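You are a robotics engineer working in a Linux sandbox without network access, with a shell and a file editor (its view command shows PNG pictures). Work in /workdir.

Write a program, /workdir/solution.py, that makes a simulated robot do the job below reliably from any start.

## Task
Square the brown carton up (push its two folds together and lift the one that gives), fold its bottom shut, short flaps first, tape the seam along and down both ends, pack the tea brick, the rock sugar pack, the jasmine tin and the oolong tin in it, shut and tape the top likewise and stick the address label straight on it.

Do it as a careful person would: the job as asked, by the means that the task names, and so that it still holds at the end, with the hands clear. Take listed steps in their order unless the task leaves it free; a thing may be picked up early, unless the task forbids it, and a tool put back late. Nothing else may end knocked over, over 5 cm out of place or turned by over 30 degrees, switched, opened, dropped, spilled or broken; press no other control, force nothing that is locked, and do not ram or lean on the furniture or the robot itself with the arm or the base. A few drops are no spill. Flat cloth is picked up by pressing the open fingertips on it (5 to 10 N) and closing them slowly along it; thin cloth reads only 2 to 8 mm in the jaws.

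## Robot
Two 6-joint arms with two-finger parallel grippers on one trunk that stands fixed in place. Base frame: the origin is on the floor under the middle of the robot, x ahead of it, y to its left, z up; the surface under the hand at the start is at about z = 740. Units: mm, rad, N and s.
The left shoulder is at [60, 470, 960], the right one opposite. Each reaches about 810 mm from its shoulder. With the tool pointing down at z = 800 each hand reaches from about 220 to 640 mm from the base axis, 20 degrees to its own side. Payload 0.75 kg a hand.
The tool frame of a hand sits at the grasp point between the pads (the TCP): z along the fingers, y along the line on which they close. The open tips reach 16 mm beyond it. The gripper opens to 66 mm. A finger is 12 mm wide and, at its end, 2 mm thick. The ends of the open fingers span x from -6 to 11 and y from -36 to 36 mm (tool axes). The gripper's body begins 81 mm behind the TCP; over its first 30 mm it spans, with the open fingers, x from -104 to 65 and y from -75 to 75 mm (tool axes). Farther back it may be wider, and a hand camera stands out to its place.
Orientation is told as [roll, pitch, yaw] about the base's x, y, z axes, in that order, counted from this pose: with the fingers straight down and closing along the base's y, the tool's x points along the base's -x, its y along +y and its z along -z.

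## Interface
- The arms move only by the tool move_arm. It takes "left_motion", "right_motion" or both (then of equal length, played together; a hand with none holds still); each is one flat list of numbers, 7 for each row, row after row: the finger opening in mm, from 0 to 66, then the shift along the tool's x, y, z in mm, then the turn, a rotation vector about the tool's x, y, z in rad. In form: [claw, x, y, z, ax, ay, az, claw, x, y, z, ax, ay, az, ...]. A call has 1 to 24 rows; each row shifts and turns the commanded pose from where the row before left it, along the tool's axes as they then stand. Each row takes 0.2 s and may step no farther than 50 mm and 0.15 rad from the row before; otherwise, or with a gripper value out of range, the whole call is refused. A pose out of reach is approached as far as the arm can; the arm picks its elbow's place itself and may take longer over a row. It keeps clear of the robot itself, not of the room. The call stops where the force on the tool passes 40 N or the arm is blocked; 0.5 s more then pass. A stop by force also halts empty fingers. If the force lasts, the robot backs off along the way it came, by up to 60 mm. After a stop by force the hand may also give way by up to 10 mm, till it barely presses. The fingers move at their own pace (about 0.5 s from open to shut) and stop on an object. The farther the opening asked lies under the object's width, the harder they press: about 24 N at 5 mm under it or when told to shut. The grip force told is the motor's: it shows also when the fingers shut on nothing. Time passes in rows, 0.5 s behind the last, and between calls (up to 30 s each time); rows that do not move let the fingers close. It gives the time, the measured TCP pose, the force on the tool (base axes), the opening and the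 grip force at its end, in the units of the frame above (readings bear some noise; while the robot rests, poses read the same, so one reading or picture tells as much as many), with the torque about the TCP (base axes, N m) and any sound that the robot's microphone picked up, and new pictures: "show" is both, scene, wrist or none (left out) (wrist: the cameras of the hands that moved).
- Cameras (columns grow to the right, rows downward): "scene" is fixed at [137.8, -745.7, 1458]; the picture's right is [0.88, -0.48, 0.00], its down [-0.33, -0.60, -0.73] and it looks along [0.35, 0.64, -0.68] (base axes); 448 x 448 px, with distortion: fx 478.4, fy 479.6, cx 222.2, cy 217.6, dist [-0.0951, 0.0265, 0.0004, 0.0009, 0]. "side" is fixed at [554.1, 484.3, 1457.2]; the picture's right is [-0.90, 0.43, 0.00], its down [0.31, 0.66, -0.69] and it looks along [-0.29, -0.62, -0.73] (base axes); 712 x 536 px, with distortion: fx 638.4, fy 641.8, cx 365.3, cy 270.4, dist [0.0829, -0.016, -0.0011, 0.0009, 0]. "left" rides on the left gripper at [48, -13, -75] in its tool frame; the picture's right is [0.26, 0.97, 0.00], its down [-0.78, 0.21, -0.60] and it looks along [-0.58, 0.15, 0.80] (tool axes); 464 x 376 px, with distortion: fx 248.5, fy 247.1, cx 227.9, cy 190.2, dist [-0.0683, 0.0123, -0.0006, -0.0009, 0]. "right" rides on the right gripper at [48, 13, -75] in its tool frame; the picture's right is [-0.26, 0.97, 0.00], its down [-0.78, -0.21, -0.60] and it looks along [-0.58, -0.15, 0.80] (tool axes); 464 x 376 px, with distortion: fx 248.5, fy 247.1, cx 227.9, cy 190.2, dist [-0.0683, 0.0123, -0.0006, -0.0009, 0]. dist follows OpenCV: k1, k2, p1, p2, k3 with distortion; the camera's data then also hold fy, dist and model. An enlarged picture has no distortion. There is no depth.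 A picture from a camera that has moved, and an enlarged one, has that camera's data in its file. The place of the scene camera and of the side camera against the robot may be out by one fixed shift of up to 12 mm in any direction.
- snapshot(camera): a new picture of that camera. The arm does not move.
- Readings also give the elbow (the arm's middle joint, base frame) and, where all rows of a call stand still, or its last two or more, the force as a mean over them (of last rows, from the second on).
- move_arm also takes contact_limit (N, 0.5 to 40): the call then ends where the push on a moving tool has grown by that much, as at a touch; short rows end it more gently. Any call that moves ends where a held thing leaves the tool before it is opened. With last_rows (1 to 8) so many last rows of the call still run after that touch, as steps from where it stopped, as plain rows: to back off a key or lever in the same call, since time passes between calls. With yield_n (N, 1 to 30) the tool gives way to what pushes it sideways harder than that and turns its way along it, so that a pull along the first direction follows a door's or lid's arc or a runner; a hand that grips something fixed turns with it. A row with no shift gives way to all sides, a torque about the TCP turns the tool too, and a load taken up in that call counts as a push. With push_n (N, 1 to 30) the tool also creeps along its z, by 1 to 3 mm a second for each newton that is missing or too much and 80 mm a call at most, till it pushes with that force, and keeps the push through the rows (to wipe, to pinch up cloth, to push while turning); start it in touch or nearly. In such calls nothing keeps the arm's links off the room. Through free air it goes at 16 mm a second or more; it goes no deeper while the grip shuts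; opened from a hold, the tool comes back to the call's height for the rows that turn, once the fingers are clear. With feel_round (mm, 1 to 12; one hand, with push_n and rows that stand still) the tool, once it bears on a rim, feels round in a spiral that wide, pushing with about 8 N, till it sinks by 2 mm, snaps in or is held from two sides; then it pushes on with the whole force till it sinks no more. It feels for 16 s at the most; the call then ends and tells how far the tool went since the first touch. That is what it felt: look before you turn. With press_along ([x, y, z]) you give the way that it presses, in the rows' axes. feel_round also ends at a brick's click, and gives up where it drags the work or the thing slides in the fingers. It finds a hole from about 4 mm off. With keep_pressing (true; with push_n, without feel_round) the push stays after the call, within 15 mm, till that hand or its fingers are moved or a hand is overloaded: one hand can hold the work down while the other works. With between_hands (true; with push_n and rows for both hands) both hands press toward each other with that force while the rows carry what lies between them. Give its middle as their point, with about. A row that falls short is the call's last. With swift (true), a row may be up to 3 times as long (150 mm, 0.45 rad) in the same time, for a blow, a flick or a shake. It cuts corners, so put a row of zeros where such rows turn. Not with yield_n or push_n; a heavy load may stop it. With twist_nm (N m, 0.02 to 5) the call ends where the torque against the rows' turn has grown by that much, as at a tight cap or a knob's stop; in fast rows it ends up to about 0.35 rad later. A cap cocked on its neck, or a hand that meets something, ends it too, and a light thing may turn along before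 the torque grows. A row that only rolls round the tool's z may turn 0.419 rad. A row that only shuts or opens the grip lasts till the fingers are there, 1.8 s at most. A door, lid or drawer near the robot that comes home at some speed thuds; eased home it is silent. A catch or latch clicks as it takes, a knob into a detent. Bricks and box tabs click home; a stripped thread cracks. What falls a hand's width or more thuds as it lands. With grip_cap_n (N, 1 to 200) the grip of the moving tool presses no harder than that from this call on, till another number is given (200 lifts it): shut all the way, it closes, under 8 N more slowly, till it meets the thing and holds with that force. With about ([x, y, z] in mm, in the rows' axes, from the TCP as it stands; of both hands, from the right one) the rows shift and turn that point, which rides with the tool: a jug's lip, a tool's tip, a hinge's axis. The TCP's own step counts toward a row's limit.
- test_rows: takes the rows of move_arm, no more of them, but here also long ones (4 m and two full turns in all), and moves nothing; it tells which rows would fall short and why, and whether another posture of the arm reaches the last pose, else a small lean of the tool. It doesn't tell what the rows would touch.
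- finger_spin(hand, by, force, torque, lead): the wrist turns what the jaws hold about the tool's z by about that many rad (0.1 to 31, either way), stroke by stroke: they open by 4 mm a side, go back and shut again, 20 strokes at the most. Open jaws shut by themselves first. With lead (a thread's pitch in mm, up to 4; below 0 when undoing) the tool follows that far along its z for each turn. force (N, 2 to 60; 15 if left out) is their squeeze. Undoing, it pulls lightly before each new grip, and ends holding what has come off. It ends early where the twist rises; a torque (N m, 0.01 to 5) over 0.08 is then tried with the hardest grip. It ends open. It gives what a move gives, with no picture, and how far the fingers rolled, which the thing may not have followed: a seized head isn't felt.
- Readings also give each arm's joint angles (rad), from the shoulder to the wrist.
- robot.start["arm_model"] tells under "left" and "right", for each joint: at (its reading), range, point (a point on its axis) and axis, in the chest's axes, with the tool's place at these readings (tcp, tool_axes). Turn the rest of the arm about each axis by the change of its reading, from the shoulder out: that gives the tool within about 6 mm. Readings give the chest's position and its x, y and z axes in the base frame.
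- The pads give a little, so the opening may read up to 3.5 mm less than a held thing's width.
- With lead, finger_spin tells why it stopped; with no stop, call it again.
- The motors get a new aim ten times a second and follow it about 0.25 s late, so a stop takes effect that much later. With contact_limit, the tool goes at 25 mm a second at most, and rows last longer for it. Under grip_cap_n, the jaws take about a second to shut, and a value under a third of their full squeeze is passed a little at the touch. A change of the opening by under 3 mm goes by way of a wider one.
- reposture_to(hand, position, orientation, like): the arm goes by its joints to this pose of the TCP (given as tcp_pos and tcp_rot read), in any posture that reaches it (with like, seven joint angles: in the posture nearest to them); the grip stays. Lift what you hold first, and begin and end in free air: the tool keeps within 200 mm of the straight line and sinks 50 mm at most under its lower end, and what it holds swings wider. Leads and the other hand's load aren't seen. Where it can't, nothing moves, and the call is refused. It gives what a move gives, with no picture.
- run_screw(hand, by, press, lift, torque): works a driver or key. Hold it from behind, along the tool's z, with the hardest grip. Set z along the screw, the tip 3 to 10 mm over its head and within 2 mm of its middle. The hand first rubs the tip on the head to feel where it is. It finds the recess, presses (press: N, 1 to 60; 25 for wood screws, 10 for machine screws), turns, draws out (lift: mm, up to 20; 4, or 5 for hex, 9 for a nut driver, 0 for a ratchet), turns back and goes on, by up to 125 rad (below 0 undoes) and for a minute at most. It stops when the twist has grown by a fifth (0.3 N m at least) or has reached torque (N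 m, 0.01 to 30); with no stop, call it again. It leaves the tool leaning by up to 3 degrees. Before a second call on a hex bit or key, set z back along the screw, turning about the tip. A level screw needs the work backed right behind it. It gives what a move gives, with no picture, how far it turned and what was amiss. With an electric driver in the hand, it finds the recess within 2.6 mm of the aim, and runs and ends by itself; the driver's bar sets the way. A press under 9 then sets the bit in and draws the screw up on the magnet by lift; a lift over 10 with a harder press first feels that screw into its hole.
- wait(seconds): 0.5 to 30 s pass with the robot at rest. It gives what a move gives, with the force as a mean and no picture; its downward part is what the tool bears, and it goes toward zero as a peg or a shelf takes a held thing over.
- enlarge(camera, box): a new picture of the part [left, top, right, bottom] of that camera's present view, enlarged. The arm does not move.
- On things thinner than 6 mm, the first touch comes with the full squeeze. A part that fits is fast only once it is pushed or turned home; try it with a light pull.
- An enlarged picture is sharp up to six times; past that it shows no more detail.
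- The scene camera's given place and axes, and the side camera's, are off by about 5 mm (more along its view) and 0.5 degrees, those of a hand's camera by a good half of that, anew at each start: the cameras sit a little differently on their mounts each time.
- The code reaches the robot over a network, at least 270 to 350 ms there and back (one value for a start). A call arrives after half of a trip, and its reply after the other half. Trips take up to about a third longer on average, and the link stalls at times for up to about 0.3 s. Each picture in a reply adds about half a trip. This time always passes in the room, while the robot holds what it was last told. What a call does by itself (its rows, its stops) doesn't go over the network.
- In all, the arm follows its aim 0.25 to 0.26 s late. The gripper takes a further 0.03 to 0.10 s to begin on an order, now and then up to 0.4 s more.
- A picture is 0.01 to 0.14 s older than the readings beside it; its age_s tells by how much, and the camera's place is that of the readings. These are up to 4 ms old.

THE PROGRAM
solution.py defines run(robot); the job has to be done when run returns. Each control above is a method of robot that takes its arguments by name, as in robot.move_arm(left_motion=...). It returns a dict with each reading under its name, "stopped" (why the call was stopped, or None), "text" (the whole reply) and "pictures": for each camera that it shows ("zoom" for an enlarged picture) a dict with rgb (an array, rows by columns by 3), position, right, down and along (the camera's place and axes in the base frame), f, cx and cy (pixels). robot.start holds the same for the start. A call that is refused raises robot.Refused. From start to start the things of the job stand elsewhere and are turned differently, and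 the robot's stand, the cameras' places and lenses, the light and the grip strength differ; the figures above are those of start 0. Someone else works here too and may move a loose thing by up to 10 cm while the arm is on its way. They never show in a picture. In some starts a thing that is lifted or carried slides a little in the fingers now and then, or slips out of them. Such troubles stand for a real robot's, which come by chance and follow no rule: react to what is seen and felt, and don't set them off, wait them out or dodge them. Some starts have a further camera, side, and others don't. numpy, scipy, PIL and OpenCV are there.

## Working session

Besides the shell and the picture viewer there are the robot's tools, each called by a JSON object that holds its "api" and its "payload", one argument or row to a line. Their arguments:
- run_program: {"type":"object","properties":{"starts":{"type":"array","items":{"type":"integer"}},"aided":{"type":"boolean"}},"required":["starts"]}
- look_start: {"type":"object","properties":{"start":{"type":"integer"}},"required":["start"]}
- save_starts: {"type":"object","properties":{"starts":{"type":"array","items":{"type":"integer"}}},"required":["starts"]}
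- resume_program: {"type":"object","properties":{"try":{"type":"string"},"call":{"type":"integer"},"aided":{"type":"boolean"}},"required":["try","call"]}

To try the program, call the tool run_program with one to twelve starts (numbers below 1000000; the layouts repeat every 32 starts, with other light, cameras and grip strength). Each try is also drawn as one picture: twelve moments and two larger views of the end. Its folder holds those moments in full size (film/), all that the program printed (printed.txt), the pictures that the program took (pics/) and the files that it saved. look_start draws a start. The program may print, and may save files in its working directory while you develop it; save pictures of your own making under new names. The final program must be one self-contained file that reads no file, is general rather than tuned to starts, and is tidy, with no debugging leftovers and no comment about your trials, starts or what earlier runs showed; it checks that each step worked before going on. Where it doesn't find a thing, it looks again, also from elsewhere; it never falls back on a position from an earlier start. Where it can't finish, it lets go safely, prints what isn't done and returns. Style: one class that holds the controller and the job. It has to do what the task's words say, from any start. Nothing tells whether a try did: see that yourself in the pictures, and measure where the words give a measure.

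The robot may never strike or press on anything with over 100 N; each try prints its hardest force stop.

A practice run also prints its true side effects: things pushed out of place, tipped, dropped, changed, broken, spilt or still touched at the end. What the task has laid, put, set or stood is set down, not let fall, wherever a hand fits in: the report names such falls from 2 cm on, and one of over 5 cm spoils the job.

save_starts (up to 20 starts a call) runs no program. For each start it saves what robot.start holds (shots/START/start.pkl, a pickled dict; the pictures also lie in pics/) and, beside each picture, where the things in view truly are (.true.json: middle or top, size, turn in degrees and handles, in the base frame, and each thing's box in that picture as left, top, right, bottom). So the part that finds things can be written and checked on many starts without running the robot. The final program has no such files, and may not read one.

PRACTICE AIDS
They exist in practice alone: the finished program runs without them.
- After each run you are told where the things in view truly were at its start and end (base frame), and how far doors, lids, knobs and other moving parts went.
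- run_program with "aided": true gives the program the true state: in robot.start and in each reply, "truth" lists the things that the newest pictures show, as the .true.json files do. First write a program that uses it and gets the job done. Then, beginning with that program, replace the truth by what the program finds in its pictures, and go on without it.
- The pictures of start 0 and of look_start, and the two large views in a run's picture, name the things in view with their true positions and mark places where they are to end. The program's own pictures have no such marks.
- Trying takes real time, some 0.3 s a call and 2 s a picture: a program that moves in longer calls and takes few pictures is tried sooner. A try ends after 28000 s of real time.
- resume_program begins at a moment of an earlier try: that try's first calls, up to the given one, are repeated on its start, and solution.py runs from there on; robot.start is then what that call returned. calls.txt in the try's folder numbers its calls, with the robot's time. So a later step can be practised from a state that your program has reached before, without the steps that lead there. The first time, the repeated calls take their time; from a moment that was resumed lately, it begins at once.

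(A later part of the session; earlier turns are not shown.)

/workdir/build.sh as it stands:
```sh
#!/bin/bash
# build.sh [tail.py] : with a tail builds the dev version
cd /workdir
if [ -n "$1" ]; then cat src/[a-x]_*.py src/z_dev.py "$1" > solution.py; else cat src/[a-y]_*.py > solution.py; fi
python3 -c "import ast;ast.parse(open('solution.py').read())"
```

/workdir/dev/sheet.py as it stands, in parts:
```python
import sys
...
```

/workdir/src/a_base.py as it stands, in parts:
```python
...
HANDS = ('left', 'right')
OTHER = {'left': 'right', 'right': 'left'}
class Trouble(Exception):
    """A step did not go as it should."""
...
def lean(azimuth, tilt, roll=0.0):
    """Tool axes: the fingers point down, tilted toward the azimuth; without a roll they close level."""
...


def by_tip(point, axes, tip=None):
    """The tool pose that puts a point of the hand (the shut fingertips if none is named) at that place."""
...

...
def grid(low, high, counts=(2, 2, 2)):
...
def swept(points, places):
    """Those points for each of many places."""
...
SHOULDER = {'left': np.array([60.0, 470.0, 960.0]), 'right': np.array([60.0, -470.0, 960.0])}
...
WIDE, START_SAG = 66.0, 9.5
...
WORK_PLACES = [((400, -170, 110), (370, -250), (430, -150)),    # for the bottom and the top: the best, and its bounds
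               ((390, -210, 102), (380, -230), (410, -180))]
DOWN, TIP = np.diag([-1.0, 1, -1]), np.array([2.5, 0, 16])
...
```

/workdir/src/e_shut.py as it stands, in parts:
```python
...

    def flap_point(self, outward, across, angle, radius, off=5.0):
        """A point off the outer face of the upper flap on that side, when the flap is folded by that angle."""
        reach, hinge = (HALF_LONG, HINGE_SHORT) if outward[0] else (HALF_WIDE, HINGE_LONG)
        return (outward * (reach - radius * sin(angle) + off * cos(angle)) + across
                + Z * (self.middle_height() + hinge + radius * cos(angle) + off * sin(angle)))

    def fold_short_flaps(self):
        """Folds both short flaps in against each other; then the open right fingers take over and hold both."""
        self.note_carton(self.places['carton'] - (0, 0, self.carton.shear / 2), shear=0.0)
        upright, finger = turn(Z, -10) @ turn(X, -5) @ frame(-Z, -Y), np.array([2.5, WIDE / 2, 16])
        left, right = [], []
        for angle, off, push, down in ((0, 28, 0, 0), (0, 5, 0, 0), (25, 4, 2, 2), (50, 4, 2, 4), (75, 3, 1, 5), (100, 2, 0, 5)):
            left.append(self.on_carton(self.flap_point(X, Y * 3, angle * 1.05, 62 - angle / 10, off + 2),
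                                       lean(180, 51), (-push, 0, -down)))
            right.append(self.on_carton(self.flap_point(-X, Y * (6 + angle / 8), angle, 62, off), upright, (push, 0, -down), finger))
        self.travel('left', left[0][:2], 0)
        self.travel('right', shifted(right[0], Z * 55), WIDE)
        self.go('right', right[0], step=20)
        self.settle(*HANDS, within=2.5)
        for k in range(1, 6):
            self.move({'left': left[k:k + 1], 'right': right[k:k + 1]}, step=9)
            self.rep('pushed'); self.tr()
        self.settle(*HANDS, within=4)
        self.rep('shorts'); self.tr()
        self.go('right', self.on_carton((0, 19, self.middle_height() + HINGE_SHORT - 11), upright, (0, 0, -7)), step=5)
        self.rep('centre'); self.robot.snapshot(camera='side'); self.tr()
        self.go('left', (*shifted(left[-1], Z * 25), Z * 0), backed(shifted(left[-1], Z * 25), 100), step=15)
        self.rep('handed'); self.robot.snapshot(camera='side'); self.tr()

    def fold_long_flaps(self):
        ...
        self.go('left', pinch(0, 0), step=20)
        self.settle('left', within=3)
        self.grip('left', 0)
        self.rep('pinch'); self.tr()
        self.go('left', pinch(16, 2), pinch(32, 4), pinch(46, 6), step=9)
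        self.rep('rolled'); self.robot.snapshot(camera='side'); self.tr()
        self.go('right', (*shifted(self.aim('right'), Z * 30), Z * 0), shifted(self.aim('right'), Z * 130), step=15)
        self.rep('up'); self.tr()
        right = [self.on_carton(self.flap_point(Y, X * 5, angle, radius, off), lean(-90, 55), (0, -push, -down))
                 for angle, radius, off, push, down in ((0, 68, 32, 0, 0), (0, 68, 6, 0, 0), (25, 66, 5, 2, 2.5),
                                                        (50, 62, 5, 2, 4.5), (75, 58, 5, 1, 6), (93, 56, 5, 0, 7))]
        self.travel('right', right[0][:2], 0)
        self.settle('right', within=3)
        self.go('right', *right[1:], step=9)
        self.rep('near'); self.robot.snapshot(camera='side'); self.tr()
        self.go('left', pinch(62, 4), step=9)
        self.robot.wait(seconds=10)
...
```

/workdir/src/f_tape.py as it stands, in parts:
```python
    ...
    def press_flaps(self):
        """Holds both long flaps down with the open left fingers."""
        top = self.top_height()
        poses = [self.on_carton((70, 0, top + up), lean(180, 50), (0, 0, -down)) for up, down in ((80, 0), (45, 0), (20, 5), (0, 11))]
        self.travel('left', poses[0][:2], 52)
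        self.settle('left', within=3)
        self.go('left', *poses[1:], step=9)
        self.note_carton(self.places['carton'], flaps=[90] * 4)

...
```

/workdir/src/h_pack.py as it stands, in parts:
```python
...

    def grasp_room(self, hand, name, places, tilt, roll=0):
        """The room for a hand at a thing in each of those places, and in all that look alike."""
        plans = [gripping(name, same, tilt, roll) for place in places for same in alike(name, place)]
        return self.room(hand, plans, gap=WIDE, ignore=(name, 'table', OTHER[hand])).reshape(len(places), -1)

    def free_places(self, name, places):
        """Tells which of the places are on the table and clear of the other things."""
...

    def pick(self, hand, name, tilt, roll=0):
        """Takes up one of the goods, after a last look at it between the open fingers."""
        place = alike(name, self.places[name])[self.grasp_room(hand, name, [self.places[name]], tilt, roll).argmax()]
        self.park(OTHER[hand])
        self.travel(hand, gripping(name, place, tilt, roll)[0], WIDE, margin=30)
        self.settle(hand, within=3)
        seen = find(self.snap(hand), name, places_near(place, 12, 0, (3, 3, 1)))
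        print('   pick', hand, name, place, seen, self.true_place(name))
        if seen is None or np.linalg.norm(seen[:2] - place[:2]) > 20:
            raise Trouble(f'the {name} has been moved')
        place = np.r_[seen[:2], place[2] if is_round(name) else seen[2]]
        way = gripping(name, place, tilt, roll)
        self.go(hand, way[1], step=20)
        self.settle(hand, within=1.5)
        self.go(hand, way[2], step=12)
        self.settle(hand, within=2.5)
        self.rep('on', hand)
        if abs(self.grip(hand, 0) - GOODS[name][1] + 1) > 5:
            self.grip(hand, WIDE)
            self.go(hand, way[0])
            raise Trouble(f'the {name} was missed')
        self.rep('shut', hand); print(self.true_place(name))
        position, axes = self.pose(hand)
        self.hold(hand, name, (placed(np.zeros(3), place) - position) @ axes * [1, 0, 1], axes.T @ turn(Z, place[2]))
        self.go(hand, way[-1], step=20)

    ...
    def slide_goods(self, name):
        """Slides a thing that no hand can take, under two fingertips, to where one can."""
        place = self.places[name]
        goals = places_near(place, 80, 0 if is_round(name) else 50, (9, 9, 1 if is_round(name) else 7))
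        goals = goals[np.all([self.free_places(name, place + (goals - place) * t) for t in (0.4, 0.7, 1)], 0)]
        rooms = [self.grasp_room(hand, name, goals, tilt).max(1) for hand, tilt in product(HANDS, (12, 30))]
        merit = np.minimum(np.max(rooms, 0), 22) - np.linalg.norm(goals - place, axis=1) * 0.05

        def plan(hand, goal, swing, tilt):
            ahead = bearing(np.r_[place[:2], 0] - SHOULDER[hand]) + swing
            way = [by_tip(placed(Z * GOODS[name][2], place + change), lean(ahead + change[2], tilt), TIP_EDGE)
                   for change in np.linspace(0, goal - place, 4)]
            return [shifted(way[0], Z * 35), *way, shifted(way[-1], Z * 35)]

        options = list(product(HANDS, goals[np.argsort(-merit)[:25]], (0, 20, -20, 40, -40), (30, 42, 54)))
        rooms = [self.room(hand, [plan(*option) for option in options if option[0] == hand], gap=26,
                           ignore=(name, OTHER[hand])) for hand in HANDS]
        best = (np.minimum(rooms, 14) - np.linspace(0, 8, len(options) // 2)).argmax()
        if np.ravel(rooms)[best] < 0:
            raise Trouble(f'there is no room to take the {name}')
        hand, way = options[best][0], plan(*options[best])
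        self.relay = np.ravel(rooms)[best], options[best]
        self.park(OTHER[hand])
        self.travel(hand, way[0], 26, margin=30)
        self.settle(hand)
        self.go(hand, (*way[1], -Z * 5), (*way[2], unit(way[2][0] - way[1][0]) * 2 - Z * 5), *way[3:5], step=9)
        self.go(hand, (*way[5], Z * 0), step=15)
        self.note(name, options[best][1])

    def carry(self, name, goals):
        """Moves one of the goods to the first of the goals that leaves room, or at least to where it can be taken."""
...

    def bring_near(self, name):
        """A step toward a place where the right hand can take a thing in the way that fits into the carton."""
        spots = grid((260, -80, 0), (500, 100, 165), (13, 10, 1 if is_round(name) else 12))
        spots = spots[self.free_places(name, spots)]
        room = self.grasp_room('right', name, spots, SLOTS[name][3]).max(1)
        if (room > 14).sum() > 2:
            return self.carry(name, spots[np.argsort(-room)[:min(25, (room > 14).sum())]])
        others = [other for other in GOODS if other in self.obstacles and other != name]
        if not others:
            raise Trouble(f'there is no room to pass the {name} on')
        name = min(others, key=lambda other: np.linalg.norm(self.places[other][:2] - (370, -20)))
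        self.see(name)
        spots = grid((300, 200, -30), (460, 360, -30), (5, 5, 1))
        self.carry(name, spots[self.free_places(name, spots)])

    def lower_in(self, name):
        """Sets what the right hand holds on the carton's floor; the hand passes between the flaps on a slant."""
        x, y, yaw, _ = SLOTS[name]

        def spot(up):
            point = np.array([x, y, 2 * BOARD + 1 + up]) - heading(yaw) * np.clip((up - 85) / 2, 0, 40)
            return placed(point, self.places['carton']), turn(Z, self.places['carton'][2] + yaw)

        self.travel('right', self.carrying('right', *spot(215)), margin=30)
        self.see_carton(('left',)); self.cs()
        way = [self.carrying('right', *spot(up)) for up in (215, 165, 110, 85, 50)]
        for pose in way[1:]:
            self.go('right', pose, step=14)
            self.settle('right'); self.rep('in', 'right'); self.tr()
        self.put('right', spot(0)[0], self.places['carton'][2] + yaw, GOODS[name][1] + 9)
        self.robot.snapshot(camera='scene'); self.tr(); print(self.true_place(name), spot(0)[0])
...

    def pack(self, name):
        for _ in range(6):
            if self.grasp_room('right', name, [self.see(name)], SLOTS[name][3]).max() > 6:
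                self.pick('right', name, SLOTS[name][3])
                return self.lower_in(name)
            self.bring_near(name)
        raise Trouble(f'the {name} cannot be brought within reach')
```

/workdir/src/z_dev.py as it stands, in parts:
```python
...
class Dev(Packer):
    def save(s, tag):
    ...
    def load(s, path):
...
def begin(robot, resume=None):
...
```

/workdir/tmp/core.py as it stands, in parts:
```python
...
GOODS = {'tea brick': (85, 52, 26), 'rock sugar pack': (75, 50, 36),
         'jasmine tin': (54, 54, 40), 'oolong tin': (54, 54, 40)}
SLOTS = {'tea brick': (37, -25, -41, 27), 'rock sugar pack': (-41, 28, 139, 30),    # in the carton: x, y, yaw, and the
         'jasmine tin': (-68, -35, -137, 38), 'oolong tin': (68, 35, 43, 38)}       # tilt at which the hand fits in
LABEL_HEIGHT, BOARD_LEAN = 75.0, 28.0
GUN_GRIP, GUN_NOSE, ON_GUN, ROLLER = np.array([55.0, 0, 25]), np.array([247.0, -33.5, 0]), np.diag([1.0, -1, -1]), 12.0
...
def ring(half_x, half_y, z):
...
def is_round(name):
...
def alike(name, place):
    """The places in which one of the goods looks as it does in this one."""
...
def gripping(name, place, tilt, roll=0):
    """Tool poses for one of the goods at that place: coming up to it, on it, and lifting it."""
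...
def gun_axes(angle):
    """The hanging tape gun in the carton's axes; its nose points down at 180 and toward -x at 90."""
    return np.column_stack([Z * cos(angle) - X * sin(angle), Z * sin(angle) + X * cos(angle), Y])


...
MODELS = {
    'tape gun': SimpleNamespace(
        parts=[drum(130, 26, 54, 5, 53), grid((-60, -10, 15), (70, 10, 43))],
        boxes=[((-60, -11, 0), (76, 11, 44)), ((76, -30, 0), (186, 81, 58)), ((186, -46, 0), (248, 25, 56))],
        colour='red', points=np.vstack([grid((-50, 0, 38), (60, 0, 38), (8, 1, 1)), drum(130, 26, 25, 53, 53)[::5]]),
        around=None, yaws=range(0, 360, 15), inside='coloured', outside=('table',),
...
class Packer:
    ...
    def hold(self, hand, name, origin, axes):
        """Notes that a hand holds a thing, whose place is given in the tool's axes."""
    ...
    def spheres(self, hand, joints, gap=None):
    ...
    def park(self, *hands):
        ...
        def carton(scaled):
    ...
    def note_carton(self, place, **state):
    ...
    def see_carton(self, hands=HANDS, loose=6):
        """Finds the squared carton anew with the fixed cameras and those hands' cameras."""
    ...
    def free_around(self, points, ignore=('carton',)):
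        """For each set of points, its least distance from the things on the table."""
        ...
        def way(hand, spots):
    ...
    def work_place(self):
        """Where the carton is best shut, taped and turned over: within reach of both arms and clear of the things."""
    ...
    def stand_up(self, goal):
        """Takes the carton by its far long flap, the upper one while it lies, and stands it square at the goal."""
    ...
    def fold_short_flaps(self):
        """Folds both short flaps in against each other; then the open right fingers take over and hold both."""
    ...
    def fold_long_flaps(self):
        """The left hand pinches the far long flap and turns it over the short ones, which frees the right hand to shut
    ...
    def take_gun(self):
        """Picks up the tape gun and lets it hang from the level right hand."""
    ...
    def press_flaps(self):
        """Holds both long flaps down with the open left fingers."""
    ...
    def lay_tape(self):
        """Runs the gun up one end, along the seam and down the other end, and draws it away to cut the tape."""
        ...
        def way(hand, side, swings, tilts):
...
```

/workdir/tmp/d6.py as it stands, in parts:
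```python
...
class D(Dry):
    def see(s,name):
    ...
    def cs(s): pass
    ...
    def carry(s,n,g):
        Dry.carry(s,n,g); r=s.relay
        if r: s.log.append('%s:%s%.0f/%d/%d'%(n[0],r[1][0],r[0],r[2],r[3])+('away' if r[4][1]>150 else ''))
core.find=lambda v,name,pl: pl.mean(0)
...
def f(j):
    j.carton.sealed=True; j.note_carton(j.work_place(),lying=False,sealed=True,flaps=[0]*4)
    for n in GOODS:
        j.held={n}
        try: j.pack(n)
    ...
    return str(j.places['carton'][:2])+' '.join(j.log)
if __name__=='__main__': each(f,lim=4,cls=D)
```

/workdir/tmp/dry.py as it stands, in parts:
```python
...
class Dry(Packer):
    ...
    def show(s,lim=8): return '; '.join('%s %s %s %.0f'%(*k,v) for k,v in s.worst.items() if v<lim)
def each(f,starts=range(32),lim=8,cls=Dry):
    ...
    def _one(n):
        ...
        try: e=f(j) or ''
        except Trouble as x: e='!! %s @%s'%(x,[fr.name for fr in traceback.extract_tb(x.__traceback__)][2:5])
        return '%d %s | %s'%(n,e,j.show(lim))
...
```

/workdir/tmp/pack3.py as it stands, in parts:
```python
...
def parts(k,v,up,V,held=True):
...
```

```bash
cd /workdir; python3 - <<'EOF'
p='/workdir/src/h_pack.py'; s=open(p).read()
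s=s.replace("""        name = min(others, key=lambda other: np.linalg.norm(self.places[other][:2] - (370, -20)))
        self.see(name)
        spots = grid((300, 200, -30), (460, 360, -30), (5, 5, 1))
        self.carry(name, spots[self.free_places(name, spots)])
""","""        self.set_aside(min(others, key=lambda other: np.linalg.norm(self.places[other][:2] - (370, -20))))
""")
s=s.replace("    def bring_near(",'''    def set_aside(self, name):
        """Moves one of the goods to the left, as far as a hand can take it."""
        self.see(name)
        spots = np.vstack([grid((300, y, -60), (460, y, 60), (5, 1, 1 if is_round(name) else 3)) for y in range(280, 0, -40)])
        self.carry(name, spots[self.free_places(name, spots)])

    def gather(self):
        """Fetches the goods that only the right hand can reach, before the carton stands in its way."""
        for name, _ in product(GOODS, range(3)):
            if np.linalg.norm(self.places[name][:2] - SHOULDER['left'][:2]) > 690:
                self.set_aside(name)

    def bring_near(''')
open(p,'w').write(s)
p='/workdir/src/a_base.py'; s=open(p).read()
s=s.replace("((390, -210, 102), (380, -230), (410, -180))","((400, -205, 110), (390, -225), (420, -175))")
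open(p,'w').write(s)
p='/workdir/tmp/d6.py'; s=open(p).read()
s=s.replace("    j.carton.sealed=True;","    j.gather(); j.log.append('/'); j.carton.sealed=True;").replace("('away' if r[4][1]>150 else '')","(str(r[4].astype(int)) if r[4][1]>100 else '')")
open(p,'w').write(s)
EOF
time OMP_NUM_THREADS=1 python3 tmp/d6.py
```

```text
0 [ 390. -205.]/ t:l16/20/0 r:l14/44/180 | 
1 [ 400. -205.]/ t:l13/8/0 r:l16/20/0 | 
2 [ 410. -205.]/ t:l16/20/0 r:l16/20/0 | 
3 [ 410. -205.]/ t:l16/20/0 r:l16/20/0 o:l16/20/0 | 
4 [ 400. -205.]/ r:l16/20/0 j:l16/20/0 o:l16/20/0 | 
5 [ 400. -205.]/ t:l16/20/0 r:l16/20/0 o:l16/20/0 | 
6 [ 400. -205.]/ j:l16/20/0[340 280   0] t:l16/20/0 r:l16/20/0 j:l16/20/0 | 
7 [ 400. -205.]o:r16/44/0[300 160 100] / t:l16/20/0 r:l16/20/0 j:l16/20/0 | 
8 [ 400. -205.]/ t:l16/20/0 r:l16/20/0 o:l16/20/0 | 
9 [ 400. -205.]/ t:l16/20/0 o:l16/20/0 | 
10 [ 400. -205.]/ t:l16/20/0 r:l16/20/0 o:l16/20/0 | 
11 [ 400. -205.]/ t:l16/20/0 o:l16/20/0 | 
12 [ 400. -205.]/ t:l16/20/0 r:l16/20/0 o:l16/20/0 | pick l label -0
13 [ 400. -205.]/ t:l16/20/0 r:l16/20/0 | 
14 [ 410. -220.]/ t:l16/20/180 r:l16/20/0 | 
15 [ 400. -205.]/ t:l16/20/0 r:l16/20/0 o:l16/20/0 | 
16 [ 400. -205.]/ t:l16/20/0 r:l16/20/0 o:l16/20/0 | 
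17 [ 410. -205.]t:r10/32/0[340 120  60] / r:l16/20/0 o:l16/20/0 | 
18 [ 405. -205.]/ SLIDE t:l26 [557. 183. 107.] 0/30 t:l16/20/0 r:l16/20/0 j:l16/20/0 | 
19 [ 400. -205.]/ t:l16/20/0 SLIDE r:l17 [ 471.  118. -122.] 0/30 r:l16/20/0 o:l16/20/0 | 
20 [ 400. -205.]/ SLIDE t:l26 [439.  28.  55.] 0/30 t:l16/20/0 r:l16/20/0 o:l16/20/0 | 
21 [ 405. -205.]/ t:l16/20/0 r:l16/20/0 j:l16/20/0 o:l16/20/0 | 
22 [ 400. -205.]/ t:l16/8/0 r:l16/20/0 o:l16/20/0 | 
23 [ 400. -205.]o:r12/32/0 / t:l16/20/0 SLIDE r:r20 [370. 146. -78.] -20/42 r:l16/20/0 | put r rock sugar pack 1
24 [ 400. -205.]/ t:l13/20/0 r:l16/20/0 | 
25 [ 410. -205.]/ t:l16/20/0 r:l16/20/0 o:l16/20/0 | 
26 [ 405. -215.]/ SLIDE t:l21 [379. -20.  -6.] 0/30 | 
27 [ 400. -205.]/ t:l16/20/0 r:l16/20/0 | 
28 [ 400. -205.]/ t:l15/8/0 r:l16/20/0 | 
29 [ 400. -205.]SLIDE t:r26 [ 576.  -63. -120.] 0/42 SLIDE t:r26 [ 576.  -63. -120.] 0/30 SLIDE t:r26 [ 576.  -63. -120.] 0/30 / SLIDE t:r14 [ 576. -143. -104.] 40/30 t:r5/8/0 SLIDE r:r22 [ 415.   96. -110.] 0/42 o:l16/20/0 | 
30 [ 400. -205.]/ t:l16/20/0 r:l16/20/0 o:l16/20/0 | 
31 [ 400. -205.]/ t:l16/20/0 r:l16/20/0 o:l16/20/0 | /workdir/tmp/core.py:30: RuntimeWarning: invalid value encountered in divide
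  return np.asarray(v, float) / np.linalg.norm(v)

real	1m25.238s
user	2m40.044s
sys	0m5.597s
```

```bash
cd /workdir; python3 - <<'EOF'
p='/workdir/src/h_pack.py'; s=open(p).read()
a=s.index("    def grasp_room"); b=s.index("    def pick")
s=s[:a]+'''    def gap_around(self, name, places, height):
        """How far a thing in each of those places is from the other things, at that height."""
        rim = MODELS[name].parts[0] if is_round(name) else ring(GOODS[name][0] / 2, GOODS[name][1] / 2, 0)
        return self.free_around(swept(rim * (1, 1, 0) + Z * height, np.array(places)), (name,))

    def is_free(self, name, places):
        return (places[:, 0] > self.edge + 45) & (self.gap_around(name, places, 10) > 8)

    def grasp_room(self, hand, name, places, tilt, roll=0):
        """The room for taking a thing up from each of those places, and from all that look alike."""
        plans = [gripping(name, same, tilt, roll) for place in places for same in alike(name, place)]
        room = self.room(hand, plans, gap=WIDE, ignore=(name, 'table', OTHER[hand])).reshape(len(places), -1)
        return np.minimum(room, self.gap_around(name, places, LABEL_HEIGHT)[:, None] * 2)

'''+s[b:]
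s=s.replace("self.free_places(","self.is_free(")
s=s.replace("        goals = goals[np.all([","        goals = goals[np.linalg.norm((goals - place)[:, :2], axis=1) > 1]\n        goals = goals[np.all([")
s=s.replace("""        spots = np.vstack([grid((300, y, -60), (460, y, 60), (5, 1, 1 if is_round(name) else 3)) for y in range(280, 0, -40)])
        self.carry(name, spots[self.is_free(name, spots)])
""","""        spots = grid((300, -60, -90), (540, 270, 60), (9, 12, 1 if is_round(name) else 6))
        reach = np.linalg.norm(spots[:, :2] - SHOULDER['left'][:2], axis=1)
        self.carry(name, spots[reach.argsort()][(self.is_free(name, spots) & (reach < 660))[reach.argsort()]])
""")
open(p,'w').write(s)
p='/workdir/tmp/d6.py'; s=open(p).read()
s=s.replace("each(f,lim=4,cls=D)","each(f,starts=eval(sys.argv[1]) if sys.argv[1:] else range(32),lim=4,cls=D)")
open(p,'w').write(s)
EOF
time OMP_NUM_THREADS=1 python3 tmp/d6.py 6,7,12,17,18,19,20,23,26,29
cat > tmp/run.py <<'EOF'

@guarded
def run(robot):
    j = begin(robot, (87, 20, 'lying'))
    j.stand_up(j.work_place())
    j.see_carton(); j.cs('up')
    j.save('up')
    for name in list(GOODS)[:2]:
        j.pack(name)
        j.save(name.split()[0])
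EOF
./build.sh tmp/run.py
```

```text
6 [ 400. -205.]/ j:l16/20/0[330 270 -90] t:l16/20/0 r:l16/20/0 j:l16/20/0 | 
7 [ 400. -205.]o:r16/44/0[300 180  50] / t:l16/20/0 r:l16/20/0 j:l16/20/0 | 
12 [ 400. -205.]/ t:l16/20/0 r:l16/20/0 SLIDE o:l20 [431. 263.  90.] 20/42 o:l16/20/0 | 
17 [ 410. -205.]t:r16/44/0 / t:l16/8/0 r:l16/20/0 o:l16/20/0 | 
18 [ 405. -205.]/ SLIDE t:l26 [557. 183. 107.] 0/30 t:l16/20/0 r:l16/20/0 j:l16/20/0 | 
19 [ 400. -205.]/ t:l16/20/0 SLIDE r:l17 [ 471.  118. -122.] 0/30 r:l16/20/0 o:l16/20/0 | 
20 [ 400. -205.]/ SLIDE t:l26 [459.  48.  21.] 0/30 r:l16/20/0 o:l16/20/0 | 
23 [ 400. -205.]o:r16/44/0 / t:l10/20/0 r:l16/20/0 o:l7/44/0 | travel/carry r label 3; put r label 1; pick l label 3
26 [ 405. -215.]/ SLIDE t:l21 [379. -20.  -6.] 0/30 | 
29 [ 400. -205.]SLIDE t:r26 [ 576.  -63. -120.] 0/42 t:r16/32/0 / SLIDE t:l19 [450.   0. -20.] 20/30 t:l16/32/0 SLIDE r:r22 [ 415.   96. -110.] 0/42 o:l16/20/0 | 
real	0m38.367s
user	1m4.864s
sys	0m2.154s
```

{"api": "resume_program", "payload": {
  "try": "087_start20",
  "call": 293,
  "aided": true
}}

```text
start 20: the program ran to its end; ended at 775 s after 111 calls; force stops 0; side effects: none; picture: runs/088_start20/film.png
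truly, at the start (base frame, mm): tea brick middle [459.0, 28.0, 753.0], turned 38.0 degrees; brown carton inside top [494.0, -162.0, 823.0], turned -119.0 degrees; rock sugar pack middle [338.0, 165.0, 758.0], turned -128.0 degrees; jasmine tin middle [342.0, -2.0, 760.0], turned -118.0 degrees; oolong tin middle [432.0, 221.0, 760.0], turned 81.0 degrees; address label middle [606.0, 90.0, 815.0], turned -127.0 degrees; brown carton back bottom flap middle [376.0, -279.0, 751.0], turned to 0.0 degrees (shut 90.0, open 0.0); brown carton front bottom flap middle [453.0, -140.0, 742.0], turned to 0.0 degrees (shut 90.0, open 0.0); brown carton left bottom flap middle [471.0, -115.0, 748.0], turned to 0.0 degrees (shut 90.0, open 0.0); brown carton right bottom flap middle [364.0, -308.0, 745.0], turned to -0.0 degrees (shut 90.0, open 0.0); brown carton back wall middle [456.0, -324.0, 751.0], turned to 178.0 degrees (shut 90.0, open 0.0); brown carton left wall middle [548.0, -157.0, 748.0], turned to 2.0 degrees (shut 90.0, open 0.0); brown carton right wall middle [441.0, -350.0, 745.0], turned to 2.0 degrees (shut 90.0, open 0.0); brown carton back top flap middle [535.0, -368.0, 751.0], turned to 0.0 degrees (shut 90.0, open 0.0); brown carton front top flap middle [613.0, -228.0, 742.0], turned to 0.0 degrees (shut 90.0, open 0.0); brown carton left top flap middle [624.0, -200.0, 748.0], turned to 0.0 degrees (shut 90.0, open 0.0)
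truly, at the end (base frame, mm): brown carton middle [484.0, -182.0, 792.0], turned -70.0 degrees; tea brick middle [417.0, -168.0, 760.0], turned 69.0 degrees; rock sugar pack middle [396.0, -257.0, 765.0], turned 69.0 degrees; jasmine tin middle [342.0, -2.0, 760.0], turned -118.0 degrees; oolong tin middle [432.0, 221.0, 760.0], turned 81.0 degrees; address label middle [606.0, 90.0, 815.0], turned -127.0 degrees; brown carton back top flap middle [331.0, -237.0, 884.0], turned to 0.9 degrees (shut 90.0, open 0.0); brown carton front top flap middle [484.0, -182.0, 884.0], turned to 0.2 degrees (shut 90.0, open 0.0); brown carton right top flap middle [445.0, -315.0, 880.0], turned to 0.2 degrees (shut 90.0, open 0.0); brown carton left top flap middle [369.0, -104.0, 880.0], turned to -0.1 degrees (shut 90.0, open 0.0); brown carton back wall middle [330.0, -238.0, 792.0], turned to 90.4 degrees (shut 90.0, open 0.0); brown carton right wall middle [445.0, -315.0, 792.0], turned to 89.6 degrees (shut 90.0, open 0.0); brown carton left wall middle [369.0, -104.0, 792.0], turned to 89.6 degrees (shut 90.0, open 0.0); brown carton back bottom flap middle [369.0, -224.0, 742.0], turned to 90.0 degrees (shut 90.0, open 0.0); brown carton right bottom flap middle [431.0, -277.0, 745.0], turned to 89.8 degrees (shut 90.0, open 0.0); brown carton front bottom flap middle [446.0, -195.0, 742.0], turned to 90.1 degrees (shut 90.0, open 0.0)
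truly, parts that move: brown carton back bottom flap turns from 90 (shut) to 0 (open) degrees: 0 at the start, 0 to 90.2 on the way, 90 at the end; brown carton front bottom flap turns from 90 (shut) to 0 (open) degrees: 0 at the start, 0 to 90.2 on the way, 90.1 at the end; brown carton left bottom flap turns from 90 (shut) to 0 (open) degrees: 0 at the start, 0 to 89.9 on the way, 89.8 at the end; brown carton right bottom flap turns from 90 (shut) to 0 (open) degrees: -0 at the start, -0 to 89.9 on the way, 89.8 at the end; brown carton back wall turns from 90 (shut) to 0 (open) degrees: 178 at the start, 90.4 to 178 on the way, 90.4 at the end; brown carton left wall turns from 90 (shut) to 0 (open) degrees: 2 at the start, 2 to 89.6 on the way, 89.6 at the end; brown carton right wall turns from 90 (shut) to 0 (open) degrees: 2 at the start, 2 to 89.6 on the way, 89.6 at the end; brown carton back top flap turns from 90 (shut) to 0 (open) degrees: 0 at the start, 0 to 1.4 on the way, 0.9 at the end
753.]), 38.0, 0)
330 on r F[-5. -7.  1.] lag[ 2. -0. -1.] g66 
331 shut r F[-4. -4.  2.] lag[ 2.  1. -1.] g52 
(array([462.,  43., 753.]), 38.0, 0)
336  seen [ 402.4 -210.1  109.8   -0.6    1.4    0.9    0.5    0.3] agree 0.71 true-seen [3.6 0.1]
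        off(a,y,yaw) -0 -4 0 z 792 tilt 90 BB=90 FB=90 LB=90 LW=90 RB=90
341 in r F[-3. -1. -1.] lag[ 0. -0. -2.] g52 
     off(a,y,yaw) -0 -4 0 z 792 tilt 90 BB=90 FB=90 LB=90 LW=90 RB=90
345 in r F[-3. -1. -2.] lag[-1. -1.  0.] g52 
     off(a,y,yaw) -0 -4 0 z 792 tilt 90 BB=90 FB=90 LB=90 LW=90 RB=90
347 in r F[-4. -2. -0.] lag[1. 1. 0.] g52 
     off(a,y,yaw) -0 -4 0 z 792 tilt 90 BB=90 FB=90 LB=90 LW=90 RB=90
348 in r F[ 1. -0.  0.] lag[ 1.  0. -0.] g52 
     off(a,y,yaw) -0 -4 0 z 792 tilt 90 BB=90 FB=90 LB=90 LW=90 RB=90
350 down r F[-2. -3.  8.] lag[-1.  1.  0.] g52 
     off(a,y,yaw) -1 -6 0 z 792 tilt 90 BB=90 FB=90 LB=90 LW=90 RB=90
(array([ 417., -167.,  760.]), 68.0, 0) [ 413.4 -166.8  747. ]
     off(a,y,yaw) -2 -5 0 z 792 tilt 90 BB=90 FB=90 LB=90 LW=90 RB=90
[tea call 353 t 694 cpu 9]
   pick left rock sugar pack [333.  165.9  51.4] [336.7 167.3  51.2] (array([338., 165., 758.]), -128.0, 0)
362 on l F[ 1. -1.  1.] lag[-1.  2. -0.] g66 
363 shut l F[-1. -2.  5.] lag[-1.  2. -1.] g49 
(array([337., 166., 758.]), -129.0, 0)
369 down l F[-0.  0.  5.] lag[-2.  2.  0.] g49 
   pick right rock sugar pack [297.4 102.6  29.7] [297.3 102.3  30.1] (array([299., 101., 758.]), -150.0, 0)
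386 on r F[ 2.  6. -2.] lag[0. 1. 0.] g66 
387 shut r F[ 2.  7. -0.] lag[1. 2. 2.] g49 
(array([300., 101., 759.]), -150.0, 0)
392  seen [ 403.4 -209.8  109.9   -0.4    1.5    0.7    0.5    0.4] agree 0.65 true-seen [3.6 0.3]
        off(a,y,yaw) -1 -4 0 z 792 tilt 90 BB=90 FB=90 LB=90 LW=90 RB=90
394 in r F[ 7.  5. -1.] lag[ 0. -1. -1.] g49 
     off(a,y,yaw) -1 -4 0 z 792 tilt 90 BB=90 FB=90 LB=90 LW=90 RB=90
395 in r F[ 5.  4. -1.] lag[-1.  0.  0.] g49 
     off(a,y,yaw) -1 -4 0 z 792 tilt 90 BB=90 FB=90 LB=90 LW=90 RB=90
397 in r F[-5. -3. -1.] lag[ 0. -1. -1.] g49 
     off(a,y,yaw) -1 -4 0 z 792 tilt 90 BB=90 FB=90 LB=90 LW=90 RB=90
399 in r F[-3. -3. -0.] lag[ 1. -1. -1.] g49 
     off(a,y,yaw) -1 -4 0 z 792 tilt 90 BB=90 FB=90 LB=90 LW=90 RB=90
401 down r F[-0.  0.  3.] lag[-1. -2. -2.] g49 
     off(a,y,yaw) -1 -4 0 z 792 tilt 90 BB=90 FB=90 LB=90 LW=90 RB=90
(array([ 396., -257.,  765.]), 69.0, 0) [ 391.1 -257.9  747. ]
     off(a,y,yaw) -1 -4 0 z 792 tilt 90 BB=90 FB=90 LB=90 LW=90 RB=90
[rock call 404 t 775 cpu 12]
```

```bash
cd /workdir
sed -i "s/            self.settle('right'); self.rep('in', 'right'); self.tr()/            self.settle('right')/" src/h_pack.py
cat > tmp/d8.py <<'EOF'
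from d6 import *
class E(D):
    def see_gun_in_hand(s): s.hold('right','tape gun',*by_tip(np.zeros(3),ON_GUN,GUN_GRIP))
    def opening(s,h): return 20 if h=='right' and s.arms[h].load.name!='x' and 'tape gun' in s.held else 3
    def gun_rep(s): pass
    def cross_wrist(s,bend):
        a=s.arms['right']; a.goal=a.ordered=np.r_[a.goal[:3],0,bend,0]
    def rep(s,tag,*a):
        if s.verbose:
            (c,r),(c2,r2)=[s.spheres(h,s.arms[h].goal) for h in HANDS]
            print(tag,*[s.arms[h].goal.round(2).tolist() for h in HANDS],'arms %.0f'%(cdist(c,c2)-r[:,None]-r2).min())
    verbose=False
if __name__=='__main__':
  for sealed,P in ((False,(400,-170,110)),(True,(400,-205,110))):
    j=E(2); j.verbose=True
    for n in GOODS: del j.obstacles[n]
    j.note_carton(P,lying=False,sealed=sealed,flaps=[0]*4); e=''
    try: j.fold_short_flaps(); j.fold_long_flaps(); j.park(); j.take_gun(); j.press_flaps(); j.lay_tape()
    except Trouble as x: e='!! %s @%s'%(x,[fr.name for fr in traceback.extract_tb(x.__traceback__)][1:4])
    j.worst={k:v for k,v in j.worst.items() if 'gun' not in k[0] and 'travel' not in k[0]}
    print(P,e,j.show(22))
EOF
OMP_NUM_THREADS=1 python3 tmp/d8.py | uniq -w 5
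```

```text
pushed [1.0, 0.36, 1.56, 0.47, 0.38, -0.58] [0.56, 0.19, 1.55, -0.03, 1.32, -2.75] arms 145
shorts [1.03, 0.64, 1.35, 0.51, 0.32, -0.61] [0.72, 0.27, 1.67, -0.05, 1.12, -2.57] arms 36
centre [1.03, 0.64, 1.35, 0.51, 0.32, -0.61] [0.77, 0.28, 1.67, -0.05, 1.12, -2.53] arms 21
handed [0.99, 0.28, 1.62, 0.47, 0.4, -0.59] [0.77, 0.28, 1.67, -0.05, 1.12, -2.53] arms 63
pinch [0.86, 0.63, 1.15, 0.46, 0.62, -0.63] [0.77, 0.28, 1.67, -0.05, 1.12, -2.53] arms 53
rolled [1.12, 0.59, 1.42, -1.34, 0.44, 0.61] [0.77, 0.28, 1.67, -0.05, 1.12, -2.53] arms 31
up [1.12, 0.59, 1.42, -1.34, 0.44, 0.61] [0.77, 0.2, 1.34, -0.05, 1.53, -2.55] arms 28
near [1.12, 0.59, 1.42, -1.34, 0.44, 0.61] [1.01, 0.02, 2.33, -1.66, 0.53, 2.09] arms 48
out [1.15, 0.35, 1.64, -1.16, 0.43, 0.53] [1.01, 0.02, 2.33, -1.66, 0.53, 2.09] arms 89
far [0.96, 0.55, 1.23, 0.39, 0.54, -0.51] [1.01, 0.02, 2.33, -1.66, 0.53, 2.09] arms 68
held [1.02, 0.59, 1.37, 0.46, 0.36, -0.57] [1.21, -0.28, 2.43, -1.28, 0.7, 1.78] arms 97
(400, -170, 110)  fold_short_flaps  arms 21; fold_short_flaps l joint 20; fold_long_flaps  arms 10
pushed [1.04, 0.56, 1.51, 0.64, 0.24, -0.74] [0.48, 0.21, 1.8, -0.03, 1.06, -2.82] arms 145
shorts [1.06, 0.87, 1.2, 0.58, 0.23, -0.67] [0.65, 0.33, 1.88, -0.05, 0.85, -2.63] arms 36
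centre [1.06, 0.87, 1.2, 0.58, 0.23, -0.67] [0.7, 0.34, 1.88, -0.06, 0.85, -2.58] arms 21
handed [1.03, 0.48, 1.59, 0.66, 0.24, -0.77] [0.7, 0.34, 1.88, -0.06, 0.85, -2.58] arms 63
pinch [0.9, 0.83, 1.07, 0.49, 0.51, -0.66] [0.7, 0.34, 1.88, -0.06, 0.85, -2.58] arms 53
rolled [1.15, 0.82, 1.27, -1.52, 0.45, 0.82] [0.7, 0.34, 1.88, -0.06, 0.85, -2.58] arms 31
up [1.15, 0.82, 1.27, -1.52, 0.45, 0.82] [0.7, 0.15, 1.67, -0.05, 1.24, -2.6] arms 28
near [1.15, 0.82, 1.27, -1.52, 0.45, 0.82] [0.93, 0.21, 2.48, -2.26, 0.62, 2.72] arms 48
out [1.18, 0.56, 1.57, -1.47, 0.42, 0.88] [0.93, 0.21, 2.48, -2.26, 0.62, 2.72] arms 89
far [1.0, 0.74, 1.16, 0.43, 0.42, -0.54] [0.93, 0.21, 2.48, -2.26, 0.62, 2.72] arms 68
held [1.05, 0.81, 1.24, 0.53, 0.26, -0.63] [1.14, -0.14, 2.65, -1.79, 0.64, 2.37] arms 97
(400, -205, 110)  fold_short_flaps  arms 21; fold_short_flaps l joint 9; fold_long_flaps l joint 14; fold_long_flaps  arms 10; fold_long_flaps r base 11; press_flaps l joint 14; lay_tape r body -23; lay_tape l joint 15
```

```bash
cd /workdir; python3 - <<'EOF'
p='src/e_shut.py'; s=open(p).read()
s=s.replace("lean(180, 51)","self.from_left()").replace("lean(180, 50)","self.from_left()").replace("lean(-90, 55)","lean(-90, 47 if self.carton.sealed else 55)")
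s=s.replace("    def flap_point(",'''    def from_left(self):
        """The left hand's axes at the carton's top, as flat as it can be while its wrist stays bent."""
        return lean(180, 47 if self.carton.sealed else 51)

    def flap_point(''')
s=s.replace(" self.robot.snapshot(camera='side');","")
open(p,'w').write(s)
p='src/f_tape.py'; s=open(p).read()
s=s.replace("lean(180, 50)","self.from_left()")
open(p,'w').write(s)
EOF
OMP_NUM_THREADS=1 python3 tmp/d8.py | tail -1
cat > tmp/run.py <<'EOF'

@guarded
def run(robot):
    j = begin(robot, (88, 20, 'rock'))
    for name in list(GOODS)[2:]:
        j.pack(name)
    j.see_carton(); j.cs()
    j.save('packed')
    j.fold_short_flaps()
    j.fold_long_flaps()
    j.robot.wait(seconds=10)
    j.save('topshut')
EOF
./build.sh tmp/run.py
```

```text
(400, -205, 110)  fold_short_flaps  arms 21; fold_short_flaps l joint 18; fold_long_flaps l joint 17; fold_long_flaps  arms 21; lay_tape r body -23
```

{"api": "resume_program", "payload": {
  "try": "088_start20",
  "call": 404,
  "aided": true
}}

```text
start 20: the program ran to its end; ended at 799 s after 10 calls; force stops 0; side effects: none; picture: runs/089_start20/film.png
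truly, at the start (base frame, mm): tea brick middle [459.0, 28.0, 753.0], turned 38.0 degrees; brown carton inside top [494.0, -162.0, 823.0], turned -119.0 degrees; rock sugar pack middle [338.0, 165.0, 758.0], turned -128.0 degrees; jasmine tin middle [342.0, -2.0, 760.0], turned -118.0 degrees; oolong tin middle [432.0, 221.0, 760.0], turned 81.0 degrees; address label middle [606.0, 90.0, 815.0], turned -127.0 degrees; brown carton back bottom flap middle [376.0, -279.0, 751.0], turned to 0.0 degrees (shut 90.0, open 0.0); brown carton front bottom flap middle [453.0, -140.0, 742.0], turned to 0.0 degrees (shut 90.0, open 0.0); brown carton left bottom flap middle [471.0, -115.0, 748.0], turned to 0.0 degrees (shut 90.0, open 0.0); brown carton right bottom flap middle [364.0, -308.0, 745.0], turned to -0.0 degrees (shut 90.0, open 0.0); brown carton back wall middle [456.0, -324.0, 751.0], turned to 178.0 degrees (shut 90.0, open 0.0); brown carton left wall middle [548.0, -157.0, 748.0], turned to 2.0 degrees (shut 90.0, open 0.0); brown carton right wall middle [441.0, -350.0, 745.0], turned to 2.0 degrees (shut 90.0, open 0.0); brown carton back top flap middle [535.0, -368.0, 751.0], turned to 0.0 degrees (shut 90.0, open 0.0); brown carton front top flap middle [613.0, -228.0, 742.0], turned to 0.0 degrees (shut 90.0, open 0.0); brown carton left top flap middle [624.0, -200.0, 748.0], turned to 0.0 degrees (shut 90.0, open 0.0)
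truly, at the end (base frame, mm): brown carton middle [484.0, -182.0, 792.0], turned -70.0 degrees; tea brick middle [418.0, -165.0, 760.0], turned 69.0 degrees; rock sugar pack middle [396.0, -257.0, 765.0], turned 69.0 degrees; jasmine tin middle [363.0, -49.0, 760.0], turned -121.0 degrees; oolong tin middle [432.0, 221.0, 760.0], turned 81.0 degrees; address label middle [606.0, 90.0, 815.0], turned -127.0 degrees; brown carton left wall middle [369.0, -106.0, 792.0], turned to 89.6 degrees (shut 90.0, open 0.0); brown carton left top flap middle [368.0, -106.0, 880.0], turned to -0.1 degrees (shut 90.0, open 0.0); brown carton left bottom flap middle [383.0, -144.0, 745.0], turned to 89.8 degrees (shut 90.0, open 0.0); brown carton back wall middle [331.0, -240.0, 792.0], turned to 90.4 degrees (shut 90.0, open 0.0); brown carton back top flap middle [331.0, -239.0, 884.0], turned to 0.9 degrees (shut 90.0, open 0.0); brown carton back bottom flap middle [369.0, -226.0, 742.0], turned to 90.0 degrees (shut 90.0, open 0.0); brown carton front bottom flap middle [446.0, -196.0, 742.0], turned to 90.1 degrees (shut 90.0, open 0.0); brown carton front top flap middle [484.0, -182.0, 884.0], turned to -0.2 degrees (shut 90.0, open 0.0); brown carton right bottom flap middle [432.0, -278.0, 745.0], turned to 89.8 degrees (shut 90.0, open 0.0); label feeder middle [633.0, 70.0, 777.0], turned -127.0 degrees
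truly, parts that move: brown carton back bottom flap turns from 90 (shut) to 0 (open) degrees: 0 at the start, 0 to 90.1 on the way, 90 at the end; brown carton front bottom flap turns from 90 (shut) to 0 (open) degrees: 0 at the start, 0 to 90.2 on the way, 90.1 at the end; brown carton left bottom flap turns from 90 (shut) to 0 (open) degrees: 0 at the start, 0 to 89.9 on the way, 89.8 at the end; brown carton right bottom flap turns from 90 (shut) to 0 (open) degrees: -0 at the start, -0 to 89.9 on the way, 89.8 at the end; brown carton back wall turns from 90 (shut) to 0 (open) degrees: 178 at the start, 90.4 to 178 on the way, 90.4 at the end; brown carton left wall turns from 90 (shut) to 0 (open) degrees: 2 at the start, 2 to 89.6 on the way, 89.6 at the end; brown carton right wall turns from 90 (shut) to 0 (open) degrees: 2 at the start, 2 to 89.6 on the way, 89.6 at the end; brown carton back top flap turns from 90 (shut) to 0 (open) degrees: 0 at the start, 0 to 0.9 on the way, 0.9 at the end
   pick right jasmine tin [338.1   0.1 -10.9] None (array([363., -49., 760.]), -121.0, 0)
Traceback (most recent call last):
  File "solution.py", line 1724, in run
    f(robot)
    ~^^^^^^^
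  File "solution.py", line 1767, in run
    j.pack(name)
    ~~~~~~^^^^^^
  File "solution.py", line 1653, in pack
    self.pick('right', name, SLOTS[name][3])
    ~~~~~~~~~^^^^^^^^^^^^^^^^^^^^^^^^^^^^^^^
  File "solution.py", line 1530, in pick
    raise Trouble(f'the {name} has been moved')
<run_path>.Trouble: the jasmine tin has been moved
```

```bash
cd /workdir; ls runs/089_start20 runs/089_start20/pics; tail -12 runs/089_start20/calls.txt | cut -c1-150; python3 dev/sheet.py tmp/o.png 4 400 runs/089_start20/pics/*.png
```

```text
runs/089_start20:
calls.txt
film
film.png
pics
printed.txt
solution.py

runs/089_start20/pics:
470_left.json
470_left.png
471_scene.json
471_scene.png
472_side.json
472_side.png
477_right.json
477_right.png
403 772.0 s snapshot
404 776.6 s move_arm
405 782.3 s move_arm
406 783.7 s move_arm
407 786.0 s move_arm
408 786.5 s snapshot
409 787.0 s snapshot
410 789.5 s move_arm
411 795.6 s move_arm
412 797.0 s move_arm
413 798.0 s move_arm
414 798.3 s snapshot
```

View /workdir/tmp/o.png

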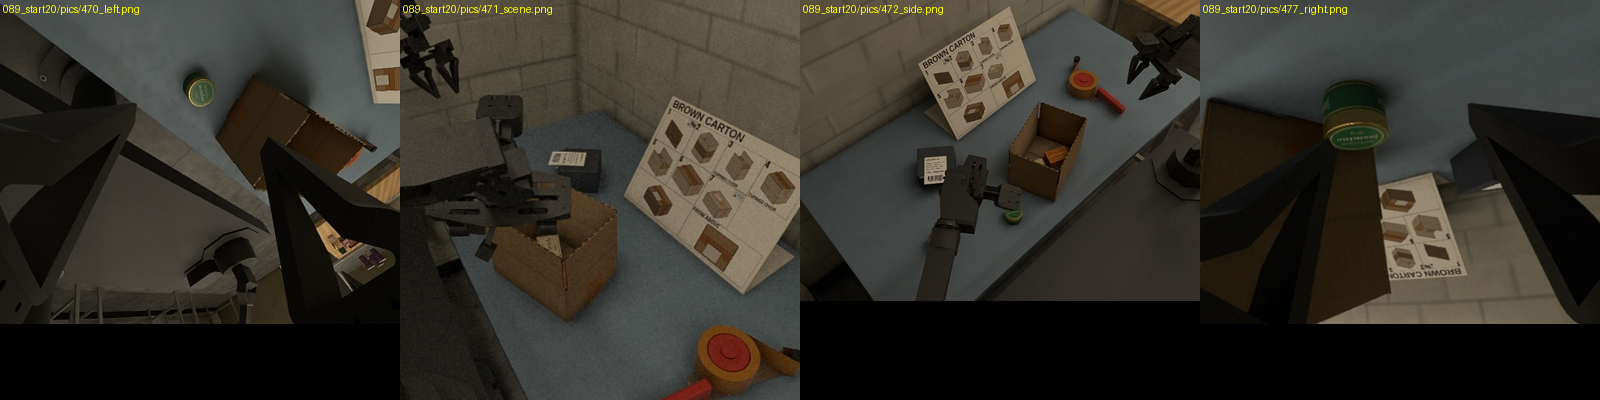

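```bash
cd /workdir; ls runs/089_start20/film; cat > tmp/w.py <<'EOF'
from off import *
j=load(88,20,'rock')
print({k:v for k,v in j.places.items()}, j.obstacles.keys())
EOF
python3 tmp/w.py; python3 dev/sheet.py tmp/o.png 4 400 $(ls runs/089_start20/film/*.png | sed -n '6,9p')
```

```text
00_597s.png
01_630s.png
02_630s.png
03_664s.png
04_699s.png
05_699s.png
06_737s.png
07_737s.png
08_777s.png
09_787s.png
10_787s.png
11_799s.png
{'carton': array([ 403.4, -209.8,  109.9]), 'tape gun': array([ 415.2, -586.9,  348.5]), 'board': array([ 706.5, -274.3,    2.8]), 'label': array([601. ,  88.9, -36.5]), 'tea brick': array([458. ,  44.6,  37.1]), 'rock sugar pack': array([297.4, 102.6,  29.7]), 'jasmine tin': array([338.8,  -2.2, -51.1]), 'oolong tin': array([429.6, 219.7,  -2.9])} dict_keys(['carton', 'board', 'label', 'jasmine tin', 'oolong tin', 'tape gun'])
```

View /workdir/tmp/o.png

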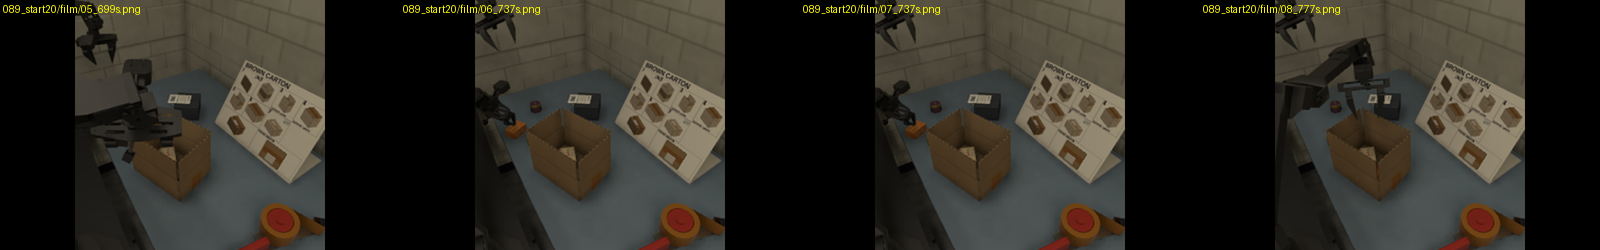

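```bash
cd /workdir; python3 - <<'EOF'
p='src/h_pack.py'; s=open(p).read()
a=s.index("    def pack(")
s=s[:a]+'''    def pack(self, name):
        for _ in range(9):
            try:
                if self.grasp_room('right', name, [self.see(name)], SLOTS[name][3]).max() > 6:
                    self.pick('right', name, SLOTS[name][3])
                    return self.lower_in(name)
                self.bring_near(name); print('relay', self.relay)
            except Trouble as trouble:
                print(trouble)
        raise Trouble(f'the {name} cannot be brought within reach')
'''
open(p,'w').write(s)
EOF
./build.sh tmp/run.py
```

```text
(no output)
```

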